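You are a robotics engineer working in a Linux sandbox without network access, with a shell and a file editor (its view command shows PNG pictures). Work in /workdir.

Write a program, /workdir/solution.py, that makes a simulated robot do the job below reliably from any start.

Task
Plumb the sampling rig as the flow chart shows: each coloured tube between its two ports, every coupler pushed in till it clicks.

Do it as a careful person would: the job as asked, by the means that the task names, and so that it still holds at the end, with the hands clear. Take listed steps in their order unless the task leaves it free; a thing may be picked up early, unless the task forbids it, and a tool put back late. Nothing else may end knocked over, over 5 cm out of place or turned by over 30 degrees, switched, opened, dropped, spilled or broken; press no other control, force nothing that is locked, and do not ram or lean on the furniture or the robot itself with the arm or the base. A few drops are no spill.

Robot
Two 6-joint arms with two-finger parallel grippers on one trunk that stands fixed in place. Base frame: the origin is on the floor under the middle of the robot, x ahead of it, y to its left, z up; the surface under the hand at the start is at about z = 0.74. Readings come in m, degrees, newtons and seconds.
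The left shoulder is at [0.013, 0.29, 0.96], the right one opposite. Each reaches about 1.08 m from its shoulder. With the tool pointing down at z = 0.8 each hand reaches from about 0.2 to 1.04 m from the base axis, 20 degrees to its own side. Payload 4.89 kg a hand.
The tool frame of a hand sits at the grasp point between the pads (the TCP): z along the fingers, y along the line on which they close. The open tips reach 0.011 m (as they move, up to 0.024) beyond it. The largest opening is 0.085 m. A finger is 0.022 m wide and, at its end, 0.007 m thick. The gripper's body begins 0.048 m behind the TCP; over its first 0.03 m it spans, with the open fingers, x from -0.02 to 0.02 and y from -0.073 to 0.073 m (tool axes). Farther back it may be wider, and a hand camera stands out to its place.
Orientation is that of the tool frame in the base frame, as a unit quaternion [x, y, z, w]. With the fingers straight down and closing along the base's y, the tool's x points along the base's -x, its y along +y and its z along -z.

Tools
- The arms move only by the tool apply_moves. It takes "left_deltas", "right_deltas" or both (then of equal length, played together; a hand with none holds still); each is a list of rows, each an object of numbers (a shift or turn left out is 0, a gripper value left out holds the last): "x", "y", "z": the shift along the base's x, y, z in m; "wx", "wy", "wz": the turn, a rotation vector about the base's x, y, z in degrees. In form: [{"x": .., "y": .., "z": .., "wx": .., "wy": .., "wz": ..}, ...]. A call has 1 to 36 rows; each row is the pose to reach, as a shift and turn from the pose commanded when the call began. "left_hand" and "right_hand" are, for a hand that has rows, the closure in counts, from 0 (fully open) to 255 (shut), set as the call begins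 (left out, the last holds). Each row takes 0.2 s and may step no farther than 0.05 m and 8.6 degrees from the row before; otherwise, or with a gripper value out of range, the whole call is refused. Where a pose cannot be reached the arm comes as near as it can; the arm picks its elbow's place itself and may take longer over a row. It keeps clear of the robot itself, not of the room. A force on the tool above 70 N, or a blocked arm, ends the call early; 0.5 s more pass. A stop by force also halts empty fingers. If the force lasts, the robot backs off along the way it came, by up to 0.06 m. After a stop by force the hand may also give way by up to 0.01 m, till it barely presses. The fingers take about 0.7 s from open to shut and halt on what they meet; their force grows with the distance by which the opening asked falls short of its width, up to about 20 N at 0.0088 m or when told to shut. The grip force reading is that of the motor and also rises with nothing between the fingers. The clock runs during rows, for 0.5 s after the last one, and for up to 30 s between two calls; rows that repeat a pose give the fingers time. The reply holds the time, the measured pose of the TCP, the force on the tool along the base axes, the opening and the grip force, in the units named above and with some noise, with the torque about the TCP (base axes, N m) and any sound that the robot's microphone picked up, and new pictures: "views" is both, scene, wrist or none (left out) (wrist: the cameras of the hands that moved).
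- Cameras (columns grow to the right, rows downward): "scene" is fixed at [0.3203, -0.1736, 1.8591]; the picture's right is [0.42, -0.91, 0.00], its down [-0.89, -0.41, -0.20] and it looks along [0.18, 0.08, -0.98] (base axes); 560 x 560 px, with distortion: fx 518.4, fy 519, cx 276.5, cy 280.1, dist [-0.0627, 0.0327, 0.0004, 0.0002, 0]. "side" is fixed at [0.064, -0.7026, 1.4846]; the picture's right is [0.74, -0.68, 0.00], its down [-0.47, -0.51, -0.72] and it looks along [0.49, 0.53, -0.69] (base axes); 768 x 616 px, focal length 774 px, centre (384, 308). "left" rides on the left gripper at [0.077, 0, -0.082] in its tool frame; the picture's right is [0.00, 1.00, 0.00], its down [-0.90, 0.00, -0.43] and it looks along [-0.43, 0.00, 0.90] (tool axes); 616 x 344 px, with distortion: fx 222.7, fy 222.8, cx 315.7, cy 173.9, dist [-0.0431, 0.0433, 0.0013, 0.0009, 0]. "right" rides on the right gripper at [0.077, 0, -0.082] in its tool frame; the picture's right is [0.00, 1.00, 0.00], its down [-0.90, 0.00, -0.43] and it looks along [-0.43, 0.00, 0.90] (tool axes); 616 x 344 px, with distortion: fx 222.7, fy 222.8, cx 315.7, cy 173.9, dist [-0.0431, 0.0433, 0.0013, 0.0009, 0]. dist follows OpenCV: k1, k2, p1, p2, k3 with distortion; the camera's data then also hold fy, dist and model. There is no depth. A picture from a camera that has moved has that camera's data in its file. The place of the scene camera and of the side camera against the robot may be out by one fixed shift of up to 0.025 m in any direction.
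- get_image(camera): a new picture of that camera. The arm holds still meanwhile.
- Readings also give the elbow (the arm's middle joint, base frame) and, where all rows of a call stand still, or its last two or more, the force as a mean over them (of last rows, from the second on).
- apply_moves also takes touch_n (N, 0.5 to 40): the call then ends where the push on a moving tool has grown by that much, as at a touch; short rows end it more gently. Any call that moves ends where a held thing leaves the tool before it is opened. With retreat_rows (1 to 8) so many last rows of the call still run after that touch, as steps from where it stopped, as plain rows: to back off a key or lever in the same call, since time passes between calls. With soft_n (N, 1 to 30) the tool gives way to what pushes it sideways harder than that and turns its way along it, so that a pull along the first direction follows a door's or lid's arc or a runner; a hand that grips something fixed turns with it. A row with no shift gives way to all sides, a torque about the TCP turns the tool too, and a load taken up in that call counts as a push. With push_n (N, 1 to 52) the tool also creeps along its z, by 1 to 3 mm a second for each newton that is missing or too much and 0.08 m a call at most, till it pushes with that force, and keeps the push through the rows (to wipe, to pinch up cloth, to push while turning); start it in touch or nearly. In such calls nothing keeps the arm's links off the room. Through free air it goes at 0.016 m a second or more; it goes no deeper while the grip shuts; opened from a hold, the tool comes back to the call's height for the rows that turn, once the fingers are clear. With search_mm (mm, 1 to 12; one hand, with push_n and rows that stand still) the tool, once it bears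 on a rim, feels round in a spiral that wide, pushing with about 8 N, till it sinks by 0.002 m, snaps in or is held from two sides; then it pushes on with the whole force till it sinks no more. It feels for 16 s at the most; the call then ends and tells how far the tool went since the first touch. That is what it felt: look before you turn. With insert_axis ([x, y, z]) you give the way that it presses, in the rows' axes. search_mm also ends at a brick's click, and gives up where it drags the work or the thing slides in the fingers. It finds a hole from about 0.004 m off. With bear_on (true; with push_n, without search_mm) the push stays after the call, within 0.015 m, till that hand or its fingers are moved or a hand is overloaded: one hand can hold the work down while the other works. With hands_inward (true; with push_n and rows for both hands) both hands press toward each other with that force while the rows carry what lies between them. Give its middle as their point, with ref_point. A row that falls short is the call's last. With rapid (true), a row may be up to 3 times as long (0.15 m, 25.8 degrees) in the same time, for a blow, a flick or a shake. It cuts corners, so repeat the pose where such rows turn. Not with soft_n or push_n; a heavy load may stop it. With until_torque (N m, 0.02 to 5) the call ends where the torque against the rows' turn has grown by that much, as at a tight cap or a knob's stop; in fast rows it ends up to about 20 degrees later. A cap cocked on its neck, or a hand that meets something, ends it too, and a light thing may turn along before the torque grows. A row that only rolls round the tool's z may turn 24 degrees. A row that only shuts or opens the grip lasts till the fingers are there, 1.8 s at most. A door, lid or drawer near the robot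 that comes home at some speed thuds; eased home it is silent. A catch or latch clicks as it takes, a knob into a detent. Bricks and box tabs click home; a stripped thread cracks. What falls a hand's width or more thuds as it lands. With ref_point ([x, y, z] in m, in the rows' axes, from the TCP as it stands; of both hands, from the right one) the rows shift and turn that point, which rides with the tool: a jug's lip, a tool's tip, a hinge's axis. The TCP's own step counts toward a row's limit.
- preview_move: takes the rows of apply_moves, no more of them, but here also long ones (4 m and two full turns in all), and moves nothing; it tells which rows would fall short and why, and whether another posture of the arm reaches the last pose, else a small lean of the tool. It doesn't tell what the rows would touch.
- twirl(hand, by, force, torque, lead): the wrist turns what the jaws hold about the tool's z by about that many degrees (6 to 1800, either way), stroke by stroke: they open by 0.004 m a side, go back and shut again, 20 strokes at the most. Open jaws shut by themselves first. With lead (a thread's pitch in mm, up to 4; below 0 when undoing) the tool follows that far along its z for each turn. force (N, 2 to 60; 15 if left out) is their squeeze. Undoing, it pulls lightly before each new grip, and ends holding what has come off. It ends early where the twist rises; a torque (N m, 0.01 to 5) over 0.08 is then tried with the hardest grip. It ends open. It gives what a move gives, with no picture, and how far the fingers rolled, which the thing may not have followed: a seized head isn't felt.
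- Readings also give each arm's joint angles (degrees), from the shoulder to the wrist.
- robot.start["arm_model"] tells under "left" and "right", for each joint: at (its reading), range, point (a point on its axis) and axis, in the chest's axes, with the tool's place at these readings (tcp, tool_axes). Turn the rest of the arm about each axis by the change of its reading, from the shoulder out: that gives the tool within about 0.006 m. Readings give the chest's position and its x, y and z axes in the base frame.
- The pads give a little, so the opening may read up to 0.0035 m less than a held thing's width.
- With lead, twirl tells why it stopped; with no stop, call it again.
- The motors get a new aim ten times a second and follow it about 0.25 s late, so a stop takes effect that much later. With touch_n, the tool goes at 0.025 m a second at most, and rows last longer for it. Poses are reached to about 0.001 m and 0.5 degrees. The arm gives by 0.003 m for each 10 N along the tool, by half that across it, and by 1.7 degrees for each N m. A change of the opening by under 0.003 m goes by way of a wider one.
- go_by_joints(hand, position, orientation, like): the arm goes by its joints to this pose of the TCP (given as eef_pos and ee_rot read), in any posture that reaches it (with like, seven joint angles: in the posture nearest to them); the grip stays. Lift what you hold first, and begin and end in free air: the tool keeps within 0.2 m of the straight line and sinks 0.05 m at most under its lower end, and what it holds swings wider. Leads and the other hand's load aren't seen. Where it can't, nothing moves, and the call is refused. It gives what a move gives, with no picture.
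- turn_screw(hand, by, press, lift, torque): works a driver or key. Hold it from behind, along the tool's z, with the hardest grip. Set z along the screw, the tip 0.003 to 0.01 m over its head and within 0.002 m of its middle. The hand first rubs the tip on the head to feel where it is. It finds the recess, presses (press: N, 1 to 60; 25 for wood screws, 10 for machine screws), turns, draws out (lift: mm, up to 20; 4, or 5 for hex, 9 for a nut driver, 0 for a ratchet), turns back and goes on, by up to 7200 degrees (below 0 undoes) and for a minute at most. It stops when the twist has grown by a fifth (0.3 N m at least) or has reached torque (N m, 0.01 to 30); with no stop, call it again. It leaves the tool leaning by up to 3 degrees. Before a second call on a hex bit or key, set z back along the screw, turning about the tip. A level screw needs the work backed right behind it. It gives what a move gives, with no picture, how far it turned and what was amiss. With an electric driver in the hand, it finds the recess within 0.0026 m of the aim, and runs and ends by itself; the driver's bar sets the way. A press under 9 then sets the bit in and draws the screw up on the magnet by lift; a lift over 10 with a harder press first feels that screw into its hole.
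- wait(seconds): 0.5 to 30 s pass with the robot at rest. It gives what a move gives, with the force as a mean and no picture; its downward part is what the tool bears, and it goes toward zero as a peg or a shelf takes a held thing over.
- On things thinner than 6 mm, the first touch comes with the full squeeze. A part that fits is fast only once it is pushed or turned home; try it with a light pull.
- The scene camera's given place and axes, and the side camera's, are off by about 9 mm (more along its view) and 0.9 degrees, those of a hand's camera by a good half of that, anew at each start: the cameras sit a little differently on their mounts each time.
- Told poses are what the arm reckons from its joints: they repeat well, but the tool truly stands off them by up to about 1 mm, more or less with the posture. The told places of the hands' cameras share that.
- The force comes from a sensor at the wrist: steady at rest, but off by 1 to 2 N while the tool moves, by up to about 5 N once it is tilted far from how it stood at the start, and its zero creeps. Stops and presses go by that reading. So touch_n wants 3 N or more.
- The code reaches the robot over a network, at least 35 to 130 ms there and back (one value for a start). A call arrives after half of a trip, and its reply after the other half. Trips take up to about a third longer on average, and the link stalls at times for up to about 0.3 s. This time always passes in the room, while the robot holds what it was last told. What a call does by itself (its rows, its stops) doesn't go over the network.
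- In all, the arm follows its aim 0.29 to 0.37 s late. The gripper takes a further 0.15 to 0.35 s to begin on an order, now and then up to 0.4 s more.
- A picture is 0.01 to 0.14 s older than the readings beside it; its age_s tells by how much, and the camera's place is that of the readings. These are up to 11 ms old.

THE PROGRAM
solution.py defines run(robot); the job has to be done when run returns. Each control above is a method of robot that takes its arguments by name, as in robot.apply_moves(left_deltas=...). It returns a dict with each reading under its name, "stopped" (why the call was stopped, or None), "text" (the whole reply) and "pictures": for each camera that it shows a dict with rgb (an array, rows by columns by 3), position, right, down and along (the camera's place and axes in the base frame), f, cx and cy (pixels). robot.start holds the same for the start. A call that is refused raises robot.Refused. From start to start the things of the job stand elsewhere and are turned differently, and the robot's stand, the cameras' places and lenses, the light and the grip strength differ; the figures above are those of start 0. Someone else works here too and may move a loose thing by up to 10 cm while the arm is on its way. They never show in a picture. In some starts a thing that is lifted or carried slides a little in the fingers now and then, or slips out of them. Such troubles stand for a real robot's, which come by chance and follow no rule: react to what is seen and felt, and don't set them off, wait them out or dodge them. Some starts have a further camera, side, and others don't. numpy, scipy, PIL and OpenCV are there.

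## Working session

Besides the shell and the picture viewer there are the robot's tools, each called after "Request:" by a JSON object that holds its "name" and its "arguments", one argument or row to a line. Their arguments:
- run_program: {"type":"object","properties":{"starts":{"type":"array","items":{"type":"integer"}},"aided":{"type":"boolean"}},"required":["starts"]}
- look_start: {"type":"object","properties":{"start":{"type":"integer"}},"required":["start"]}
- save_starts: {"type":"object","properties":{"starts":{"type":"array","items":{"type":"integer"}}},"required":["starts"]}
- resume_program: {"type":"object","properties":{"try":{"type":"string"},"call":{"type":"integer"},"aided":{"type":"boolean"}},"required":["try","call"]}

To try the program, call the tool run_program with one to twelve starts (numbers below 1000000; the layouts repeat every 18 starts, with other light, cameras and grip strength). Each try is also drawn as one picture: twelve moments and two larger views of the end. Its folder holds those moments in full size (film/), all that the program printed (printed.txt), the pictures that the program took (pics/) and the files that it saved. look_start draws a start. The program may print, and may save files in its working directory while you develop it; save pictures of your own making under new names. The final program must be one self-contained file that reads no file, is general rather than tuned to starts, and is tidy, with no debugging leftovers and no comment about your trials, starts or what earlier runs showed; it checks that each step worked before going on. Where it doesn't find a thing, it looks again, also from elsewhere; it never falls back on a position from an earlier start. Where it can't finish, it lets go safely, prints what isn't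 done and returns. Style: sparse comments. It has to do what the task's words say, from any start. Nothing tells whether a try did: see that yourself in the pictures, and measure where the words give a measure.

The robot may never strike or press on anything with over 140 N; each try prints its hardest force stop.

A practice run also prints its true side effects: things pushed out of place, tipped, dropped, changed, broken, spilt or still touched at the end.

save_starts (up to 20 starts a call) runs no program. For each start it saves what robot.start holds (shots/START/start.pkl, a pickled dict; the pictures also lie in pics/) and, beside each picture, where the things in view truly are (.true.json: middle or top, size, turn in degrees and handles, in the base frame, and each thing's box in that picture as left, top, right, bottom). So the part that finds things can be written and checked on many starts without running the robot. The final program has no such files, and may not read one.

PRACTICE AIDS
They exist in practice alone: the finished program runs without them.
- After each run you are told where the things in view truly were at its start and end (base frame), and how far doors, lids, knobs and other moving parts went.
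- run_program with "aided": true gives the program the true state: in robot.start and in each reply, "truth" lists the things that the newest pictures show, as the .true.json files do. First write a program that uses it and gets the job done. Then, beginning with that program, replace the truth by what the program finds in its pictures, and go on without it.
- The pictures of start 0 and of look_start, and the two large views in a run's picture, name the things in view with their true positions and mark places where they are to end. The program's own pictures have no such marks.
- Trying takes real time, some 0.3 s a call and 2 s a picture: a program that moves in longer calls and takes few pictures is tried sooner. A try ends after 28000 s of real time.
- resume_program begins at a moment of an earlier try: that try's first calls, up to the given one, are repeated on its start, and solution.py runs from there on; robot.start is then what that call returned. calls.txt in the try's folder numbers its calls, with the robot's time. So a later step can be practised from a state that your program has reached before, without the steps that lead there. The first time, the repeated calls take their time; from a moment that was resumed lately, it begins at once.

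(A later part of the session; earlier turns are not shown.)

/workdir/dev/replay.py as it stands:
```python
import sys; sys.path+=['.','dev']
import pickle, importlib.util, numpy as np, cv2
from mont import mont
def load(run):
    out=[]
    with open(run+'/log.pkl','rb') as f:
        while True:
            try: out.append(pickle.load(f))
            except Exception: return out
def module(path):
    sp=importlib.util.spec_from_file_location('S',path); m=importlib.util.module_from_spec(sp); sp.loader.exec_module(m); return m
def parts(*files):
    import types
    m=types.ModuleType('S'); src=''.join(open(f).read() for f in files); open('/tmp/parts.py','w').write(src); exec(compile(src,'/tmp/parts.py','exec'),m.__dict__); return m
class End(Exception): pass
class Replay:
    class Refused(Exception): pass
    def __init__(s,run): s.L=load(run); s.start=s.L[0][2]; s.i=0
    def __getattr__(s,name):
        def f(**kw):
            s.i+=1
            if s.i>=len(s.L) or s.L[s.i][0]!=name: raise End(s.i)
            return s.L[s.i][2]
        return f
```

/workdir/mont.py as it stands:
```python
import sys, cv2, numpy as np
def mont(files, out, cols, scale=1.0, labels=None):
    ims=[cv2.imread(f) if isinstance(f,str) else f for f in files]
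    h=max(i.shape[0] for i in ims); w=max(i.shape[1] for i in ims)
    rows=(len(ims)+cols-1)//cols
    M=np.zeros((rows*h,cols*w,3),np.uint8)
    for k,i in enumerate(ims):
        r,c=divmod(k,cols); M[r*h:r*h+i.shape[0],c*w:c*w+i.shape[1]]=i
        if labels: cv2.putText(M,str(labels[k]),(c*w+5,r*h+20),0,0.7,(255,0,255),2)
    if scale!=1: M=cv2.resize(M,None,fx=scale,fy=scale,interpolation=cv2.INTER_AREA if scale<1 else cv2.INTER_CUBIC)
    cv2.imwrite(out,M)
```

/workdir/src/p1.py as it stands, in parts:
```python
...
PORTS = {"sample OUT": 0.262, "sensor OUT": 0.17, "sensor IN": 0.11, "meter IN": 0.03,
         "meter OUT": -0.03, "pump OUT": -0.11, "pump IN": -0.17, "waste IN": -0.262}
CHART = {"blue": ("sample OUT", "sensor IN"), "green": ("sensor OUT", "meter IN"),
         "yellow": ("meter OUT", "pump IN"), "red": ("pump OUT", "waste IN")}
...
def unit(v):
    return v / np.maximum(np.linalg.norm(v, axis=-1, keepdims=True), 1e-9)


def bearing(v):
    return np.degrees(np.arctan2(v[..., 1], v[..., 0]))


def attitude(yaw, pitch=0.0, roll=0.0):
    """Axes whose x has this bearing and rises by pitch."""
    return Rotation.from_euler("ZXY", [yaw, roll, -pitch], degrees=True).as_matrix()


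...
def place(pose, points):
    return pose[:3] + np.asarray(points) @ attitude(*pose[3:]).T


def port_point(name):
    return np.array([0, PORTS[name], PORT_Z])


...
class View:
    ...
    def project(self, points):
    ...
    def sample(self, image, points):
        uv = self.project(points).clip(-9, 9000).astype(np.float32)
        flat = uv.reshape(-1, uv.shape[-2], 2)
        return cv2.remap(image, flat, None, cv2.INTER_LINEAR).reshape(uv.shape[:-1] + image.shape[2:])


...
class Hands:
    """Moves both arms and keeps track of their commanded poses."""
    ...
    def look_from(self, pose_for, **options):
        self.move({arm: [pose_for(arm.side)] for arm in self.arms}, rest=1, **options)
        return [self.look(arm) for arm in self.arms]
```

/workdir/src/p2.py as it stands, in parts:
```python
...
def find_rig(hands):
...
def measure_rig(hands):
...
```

View /workdir/v/a.png

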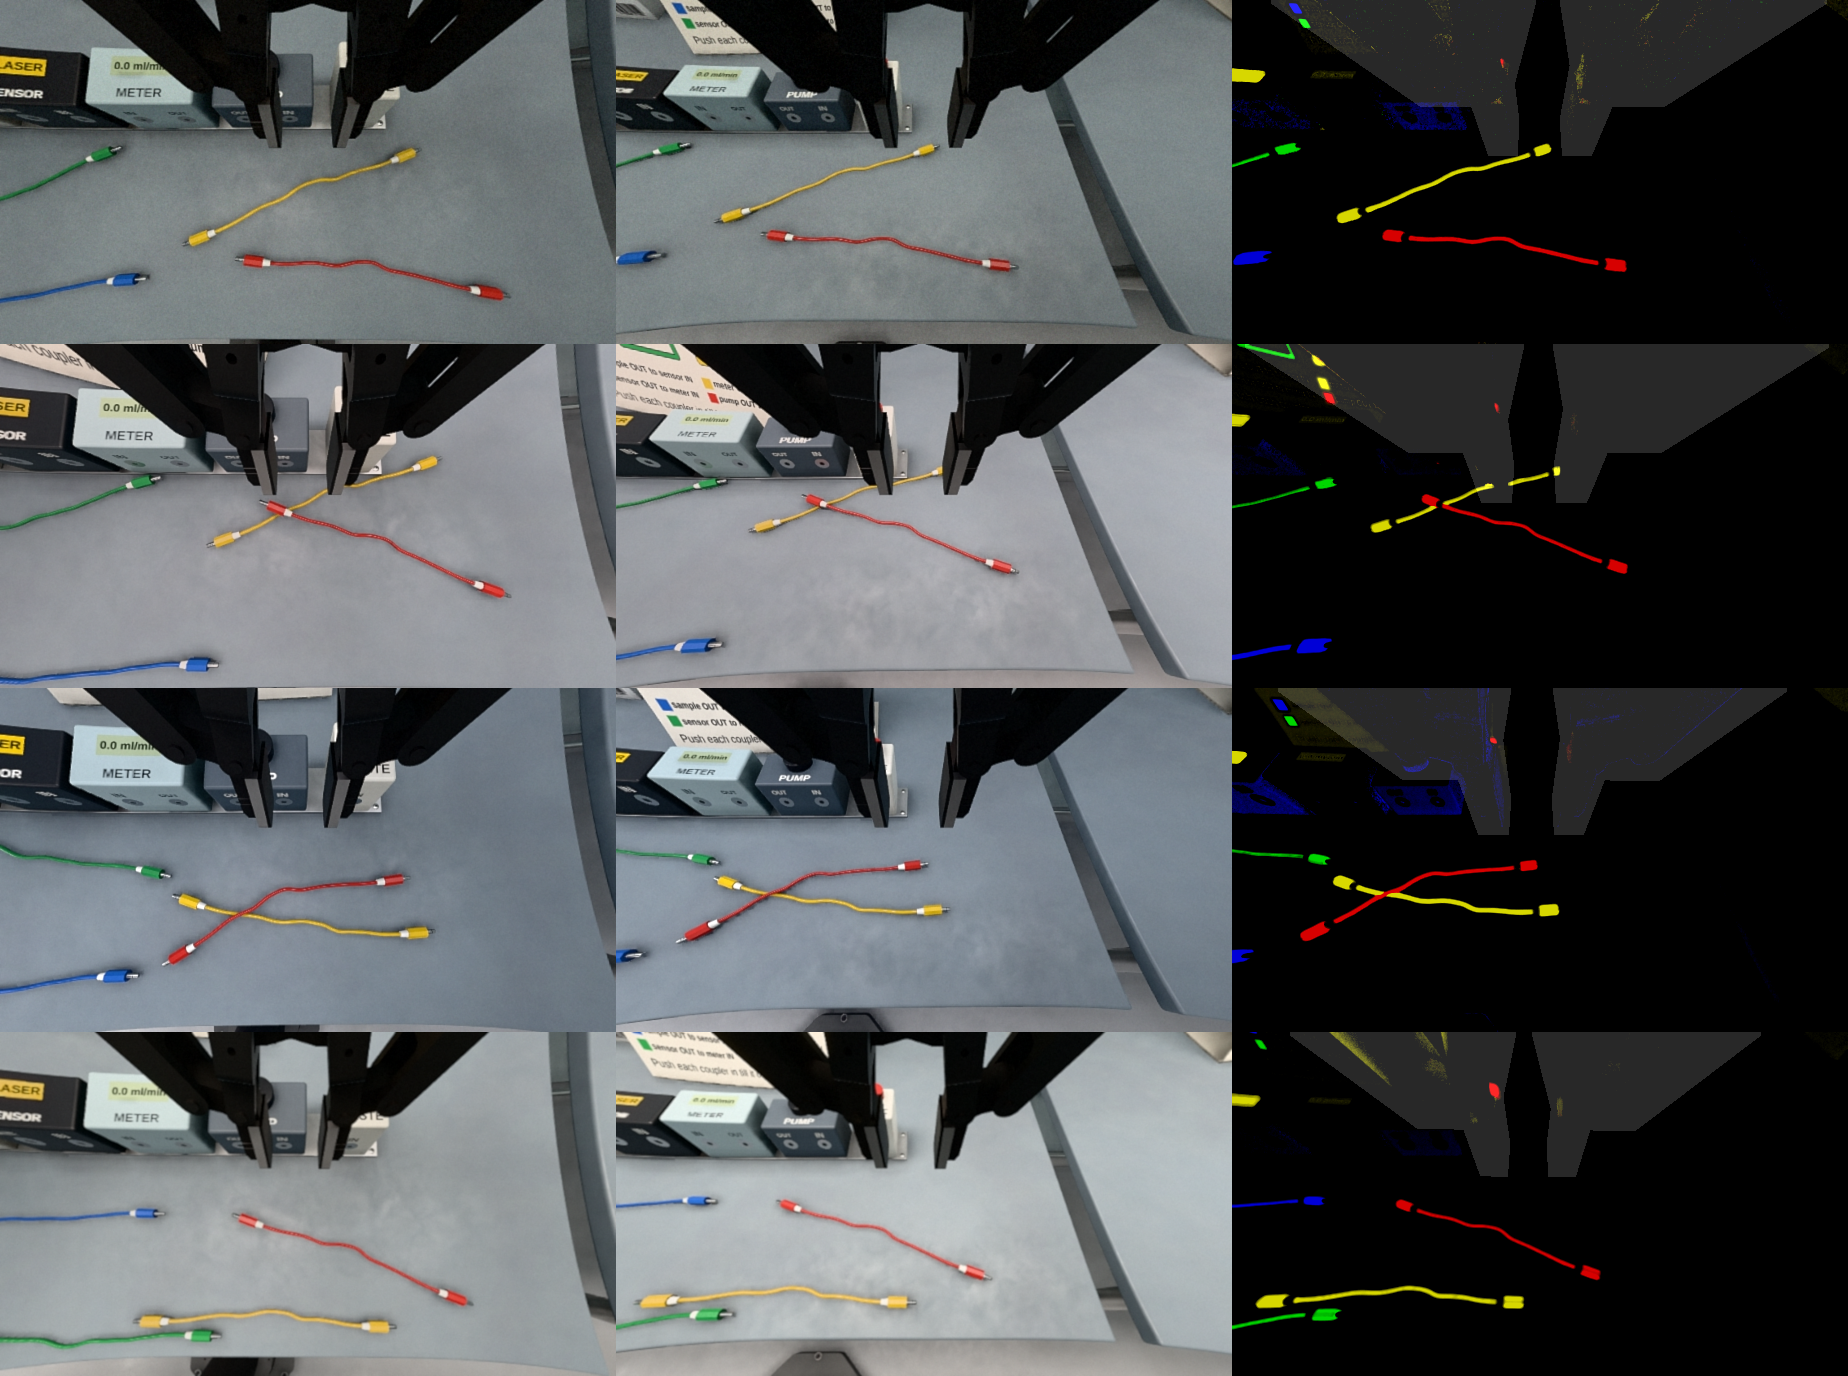

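```bash
cd /workdir; cat > src/p3.py <<'E'


RADIUS, HALF_BODY, TIP, TAIL, TUBE_LENGTH = 0.007, 0.013, 0.027, -0.023, 0.28


def prism(*rings):
    """Corners of an eight-sided solid along x, from (x, radius across flats) pairs."""
    angles = np.radians(np.arange(22.5, 360, 45))
    return np.array([(x, 1.082 * r * np.cos(a), 1.082 * r * np.sin(a)) for x, r in rings for a in angles])


BODY = prism((-HALF_BODY, RADIUS), (HALF_BODY, RADIUS))
COLLAR = prism((TAIL, 0.0039), (-HALF_BODY, 0.0051))
STEM = prism((HALF_BODY, 0.003), (TIP, 0.0025))
STUB = prism((TAIL - 0.012, 0.0025), (TAIL, 0.0025))
SURROUND = prism((TAIL - 0.004, 0.006), (-HALF_BODY, 0.011), (HALF_BODY + 0.005, 0.011))


def outside(view, solid, pixels):
    """How many pixels each pixel lies outside the outline of a convex solid."""
    hull = cv2.convexHull(view.project(solid).astype(np.float32))[:, 0].astype(float)
    normals = unit(np.roll(hull, -1, 0) - hull) @ [[0, -1], [1, 0]]
    return (pixels @ normals.T - (hull * normals).sum(1)).max(1)


def coupler_image(view, pose, pixels, bloat):
    def cover(solid, grow):
        return 0.5 + 0.5 * np.tanh(grow - outside(view, place(pose, solid), pixels))

    ahead = (view.eye - pose[:3]) @ attitude(*pose[3:])[:, 0]
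    body, stub, collar = cover(BODY, bloat), cover(STUB, bloat), cover(COLLAR, 0)
    if ahead > HALF_BODY:
        body *= 1 - cover(STEM, -bloat)
    if ahead < -HALF_BODY:
        body *= 1 - collar
    if ahead > TAIL:
        stub *= 1 - collar
    return np.maximum(body, stub)


def evidence(view, colour):
    """The colour's map, and a weight that is nil where a finger or another tube may hide it."""
    others = np.max([image for name, image in view.colour.items() if name != colour], axis=0)
    return view.colour[colour], view.clear * (cv2.dilate(others, np.ones((3, 3))) < 0.7)


def fit_coupler(views, colour, guess, spread=(0.01, 0.01, 0.01, 30, 10)):
    """Pose of the coupler whose outline best matches the views, and the share of mismatch."""
    pose, bloat = np.array(guess[:5], float), 0.4
    prior, spread = np.r_[pose, bloat], np.r_[spread, 0.3]
    for _ in range(2):
        patches = []
        for view in views:
            outline = view.project(place(pose, SURROUND))
            low, high = (np.clip(f(outline, 0), 0, view.clear.shape[::-1]).astype(int) for f in (np.min, np.max))
            pixels = np.mgrid[low[0]:high[0], low[1]:high[1]].reshape(2, -1).T
            shown, weight = (image[pixels[:, 1], pixels[:, 0]] for image in evidence(view, colour))
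            keep = (weight > 0.5) & (outside(view, place(pose, SURROUND), pixels) < 0)
            if keep.sum() > 60:
                patches.append((view, pixels[keep], shown[keep]))
        if not patches:
            return pose, 1.0

        def misfit(step):
            x = prior + (step - 1) * spread
            errors = [coupler_image(view, x[:5], pixels, x[5]) - shown for view, pixels, shown in patches]
            return np.concatenate(errors + [0.5 * (step - 1)])

        fit = least_squares(misfit, 1 + (np.r_[pose, bloat] - prior) / spread, diff_step=2e-3, max_nfev=20)
        *pose, bloat = prior + (fit.x - 1) * spread
        pose = np.array(pose)
    return pose, np.mean(fit.fun[:-6] ** 2)


def carve(views):
    """For each colour, the cells over the bench that show it in all views that see them."""
    grid = np.stack(np.meshgrid(np.arange(-0.38, 0.14, 0.002), np.arange(0.003, 0.07, 0.004),
                                np.arange(-0.68, 0.68, 0.002), indexing="ij"), -1)[..., [0, 2, 1]]
    grid = grid.astype(np.float32)
    votes, weights = np.zeros((2, *grid.shape[:3], len(CHART)), np.float32)
    for view in views:
        shown, weight = (np.dstack(images) for images in zip(*(evidence(view, colour) for colour in CHART)))
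        seen = view.sample(np.dstack([shown * weight, weight]), grid)
        seen *= np.clip((0.62 - np.linalg.norm(grid - view.eye, axis=-1, keepdims=True)) / 0.1, 0, 1)
        votes += seen[..., :len(CHART)]
        weights += seen[..., len(CHART):]
    filled = (votes > 1.2) & (votes > 0.78 * weights)
    filled[(grid[..., 0] > 0) & (abs(grid[..., 1]) < 0.3)] = False
    return {colour: grid[filled[..., i]].astype(float) for i, colour in enumerate(CHART)}


def thin_out(points, spacing):
    return points[np.unique(np.round(points / spacing), axis=0, return_index=True)[1]]


def resample(line, count):
    arc = np.r_[0, np.cumsum(np.linalg.norm(np.diff(line, axis=0), axis=1))]
    return np.stack([np.interp(np.linspace(0, arc[-1], count), arc, column) for column in line.T], 1)


def seated_pose(port):
    return np.r_[port_point(port) - HALF_BODY * X, 0, 0]


class Tube:
    """One tube as seen: its couplers, seated ones first, and its middle line from the first on."""

    def __init__(self, colour, cells, views, seated):
        self.colour = colour
        self.ports = [port for port in CHART[colour] if port in seated]
        self.open_ports = [port for port in CHART[colour] if port not in seated]
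        self.ends = [seated_pose(port) for port in self.ports]
        self.line = np.zeros((0, 3))
        if len(cells) > 40:
            self.find_couplers(cells, views)
            self.trace(cells)
        bodies = [place(end, np.outer(np.linspace(TAIL, TIP - 0.004, 12), X)) for end in self.ends]
        self.points = np.vstack([self.line, *bodies])
        self.radii = np.r_[np.full(len(self.line), 0.0025), np.full(12 * len(bodies), RADIUS)]

    def find_couplers(self, cells, views):
        bulk = cKDTree(cells).query_ball_point(cells, 0.009, return_length=True)
        tried, found = [end[:3] for end in self.ends], []
        while len(tried) < 5 and len(self.ends) < 2:
            for point in tried:
                bulk[np.linalg.norm(cells - point, axis=1) < 0.022] = 0
            if bulk.max() < 70:
                break
            middle = cells[bulk.argmax()]
            for _ in range(3):
                lump = cells[np.linalg.norm(cells - middle, axis=1) < 0.018]
                middle = lump.mean(0)
            tried.append(middle)
            yaw = bearing(np.linalg.svd((lump - middle)[:, :2], full_matrices=False)[2][0])
            found.append(min((fit_coupler(views, self.colour, [*middle, yaw + flip, 0]) for flip in (0, 180)),
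                             key=lambda fit: fit[1]))
            self.dbg = getattr(self, 'dbg', []) + [(int(bulk.max()), round(float(found[-1][1]), 3))]  #DBG
            if sum(error < 0.04 for _, error in found) + len(self.ends) >= 2:
                break
        for pose, error in sorted(found, key=lambda fit: fit[1]):
            apart = all(np.linalg.norm(pose[:3] - end[:3]) > 0.012 for end in self.ends)
            if error < 0.08 and apart and len(self.ends) < 2:
                self.ends.append(pose)

    def trace(self, cells):
        tree = cKDTree(cells)
        nodes = thin_out(cells, 0.004)
        for _ in range(3):
            nodes = np.array([cells[near].mean(0) for near in tree.query_ball_point(nodes, 0.008) if len(near) > 3])
        nodes = thin_out(nodes.reshape(-1, 3), 0.003)
        for end in self.ends:
            nodes = nodes[np.linalg.norm(nodes - end[:3], axis=1) > -TAIL]
        nodes = np.vstack([place(end, TAIL * X) for end in self.ends] + [nodes])
        if len(nodes) < 8:
            return
        gaps = np.linalg.norm(nodes[:, None] - nodes, axis=2)
        if len(self.ends) < 2:
            gaps[gaps > 0.03] = 0

        def farthest(node):
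            return np.nan_to_num(dijkstra(gaps, indices=node), posinf=-1).argmax()

        first = 0 if self.ends else farthest(np.isfinite(dijkstra(gaps)).sum(1).argmax())
        path = [1 if len(self.ends) == 2 else farthest(first)]
        before = dijkstra(1e6 * gaps ** 2, indices=first, return_predecessors=True)[1]
        while before[path[-1]] >= 0:
            path.append(before[path[-1]])
        line = resample(nodes[path[::-1]], 71)
        line[2:-2] = ndimage.uniform_filter1d(line, 5, axis=0)[2:-2]
        self.line = resample(line, 71)
E
cat > dev/viz.py <<'E'
import numpy as np, cv2
COL={'blue':(255,80,0),'green':(0,200,0),'yellow':(0,210,255),'red':(0,0,255)}
SC=750
def px(p): return (int((0.66-p[1])*SC),int((0.10-p[0])*SC))
def draw(S,tubes,label=''):
    im=np.full((int(0.48*SC),int(1.32*SC),3),60,np.uint8)
    cv2.rectangle(im,px((0.066,0.294)),px((0,-0.294)),(200,200,200),-1)
    cv2.line(im,px((-0.33,0.7)),px((-0.33,-0.7)),(0,0,0),1)
    for n,y in S.PORTS.items(): cv2.circle(im,px((0.005,y)),3,COL[[c for c in S.CHART if n in S.CHART[c]][0]],-1)
    for t in tubes:
        for p in t.line: cv2.circle(im,px(p),1+int(max(0,p[2])*100),COL[t.colour],-1)
        for e in t.ends:
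            cv2.line(im,px(S.place(e,-0.013*S.X)),px(S.place(e,0.013*S.X)),COL[t.colour],9); cv2.line(im,px(e),px(S.place(e,0.027*S.X)),(255,255,255),2)
            cv2.putText(im,'%.0f/%.0f'%(e[2]*1000,e[4]),px(e+[0.015,0.01,0,0,0]),0,0.4,(255,255,255))
    cv2.putText(im,label,(5,15),0,0.5,(255,255,255))
    return im
E
cat > dev/t3.py <<'E'
from replay import *
import glob,time,viz
S=parts('src/p1.py','src/p2.py','src/p3.py'); S.print=lambda *a:None
ims=[];E=[]
for run in sorted(glob.glob('runs/005_*')):
    R=Replay(run); h=S.Hands(R); S.find_rig(h); S.measure_rig(h)
    V=h.look_from(lambda s:h.arms[0].aim)+h.look_from(lambda s:h.arms[0].aim)
    t0=time.time(); C=S.carve(V); t1=time.time()
    T=[S.Tube(c,C[c],V,[]) for c in C]; t2=time.time()
    print(run,round(t1-t0,1),round(t2-t1,1),[(len(C[t.colour]),t.dbg,round(float(np.linalg.norm(np.diff(t.line,axis=0),axis=1).sum()),3)) for t in T])
    o=np.round((h.arms[0].origin-[0.025,0,0.04])/0.05)*0.05+[0.025,0,0.04]
    for t in T:
        for e in t.ends:
            tr=np.array([x['centre'] for r in R.L for x in r[2].get('truth',[]) if x['name']==t.colour+' tube coupler'])-o
            d=S.place(e,0.002*S.X)-tr; E.append(np.r_[d[np.linalg.norm(d,axis=1).argmin()]*1000,e[4]])
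    ims.append(viz.draw(S,T,run))
E=np.array(E); print(len(E),E.mean(0).round(2),E.std(0).round(2),abs(E).max(0).round(2))
mont(ims,'v/a.png',2)
E
python3 dev/t3.py
```

```text
runs/005_start1 1.3 3.1 [(1192, [(171, 0.02), (164, 0.019)], 0.278), (545, [(156, 0.024), (137, 0.016)], 0.0), (1667, [(181, 0.015), (175, 0.017)], 0.279), (1754, [(178, 0.019), (175, 0.007)], 0.28)]
runs/005_start10 1.2 2.9 [(1095, [(169, 0.018), (164, 0.018)], 0.278), (564, [(170, 0.021), (109, 0.015)], 0.0), (2590, [(185, 0.017), (183, 0.013)], 0.28), (1518, [(176, 0.009), (172, 0.014)], 0.28)]
runs/005_start11 1.3 3.3 [(1519, [(173, 0.012), (173, 0.019)], 0.279), (819, [(167, 0.017), (157, 0.02)], 0.28), (2421, [(190, 0.025), (110, 0.021)], 0.281), (1731, [(178, 0.009), (175, 0.018)], 0.281)]
runs/005_start12 1.3 3.0 [(2226, [(178, 0.017), (150, 0.034)], 0.28), (717, [(169, 0.023), (165, 0.019)], 0.279), (2811, [(186, 0.011), (185, 0.025)], 0.282), (1668, [(180, 0.008), (179, 0.024)], 0.281)]
runs/005_start13 1.3 2.8 [(1178, [(166, 0.016), (99, 0.034)], 0.279), (503, [(165, 0.019), (88, 0.028)], 0.0), (775, [(167, 0.014)], 0.053), (1977, [(184, 0.015), (172, 0.01)], 0.281)]
runs/005_start16 1.2 3.4 [(927, [(172, 0.023), (162, 0.019)], 0.279), (479, [(155, 0.014), (124, 0.026)], 0.0), (1352, [(179, 0.016), (117, 0.057), (73, 0.129)], 0.302), (1432, [(175, 0.013), (172, 0.008)], 0.28)]
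runs/005_start17 1.2 3.1 [(1059, [(173, 0.022), (160, 0.021)], 0.28), (589, [(160, 0.024), (152, 0.021)], 0.0), (2296, [(182, 0.011), (180, 0.02)], 0.285), (1692, [(177, 0.01), (172, 0.017)], 0.28)]
runs/005_start2 1.2 3.0 [(864, [(163, 0.019), (155, 0.029)], 0.279), (423, [(140, 0.025), (109, 0.019)], 0.0), (1164, [(170, 0.01), (160, 0.024)], 0.279), (1292, [(170, 0.017), (169, 0.007)], 0.28)]
runs/005_start3 1.2 3.0 [(1078, [(174, 0.019), (168, 0.017)], 0.278), (561, [(160, 0.015), (145, 0.019)], 0.0), (1796, [(185, 0.017), (180, 0.012)], 0.279), (2368, [(184, 0.015), (181, 0.009)], 0.288)]
runs/005_start4 1.3 3.1 [(1615, [(174, 0.02), (174, 0.018)], 0.278), (860, [(178, 0.024), (158, 0.022)], 0.279), (1878, [(185, 0.009), (183, 0.014)], 0.28), (1612, [(177, 0.014), (174, 0.01)], 0.28)]
runs/005_start7 1.3 2.9 [(1315, [(172, 0.014), (171, 0.016)], 0.277), (734, [(175, 0.029), (115, 0.025)], 0.278), (1779, [(179, 0.009), (175, 0.018)], 0.279), (1878, [(179, 0.014), (176, 0.009)], 0.281)]
runs/005_start8 1.3 2.8 [(1028, [(163, 0.022), (158, 0.018)], 0.279), (835, [(166, 0.014), (98, 0.034)], 0.28), (1582, [(174, 0.009), (173, 0.013)], 0.281), (1678, [(175, 0.009), (170, 0.014)], 0.28)]
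95 [ 0.07 -0.2  -0.13  0.4 ] [0.53 1.07 1.08 2.27] [1.77 7.51 4.69 8.22]
```

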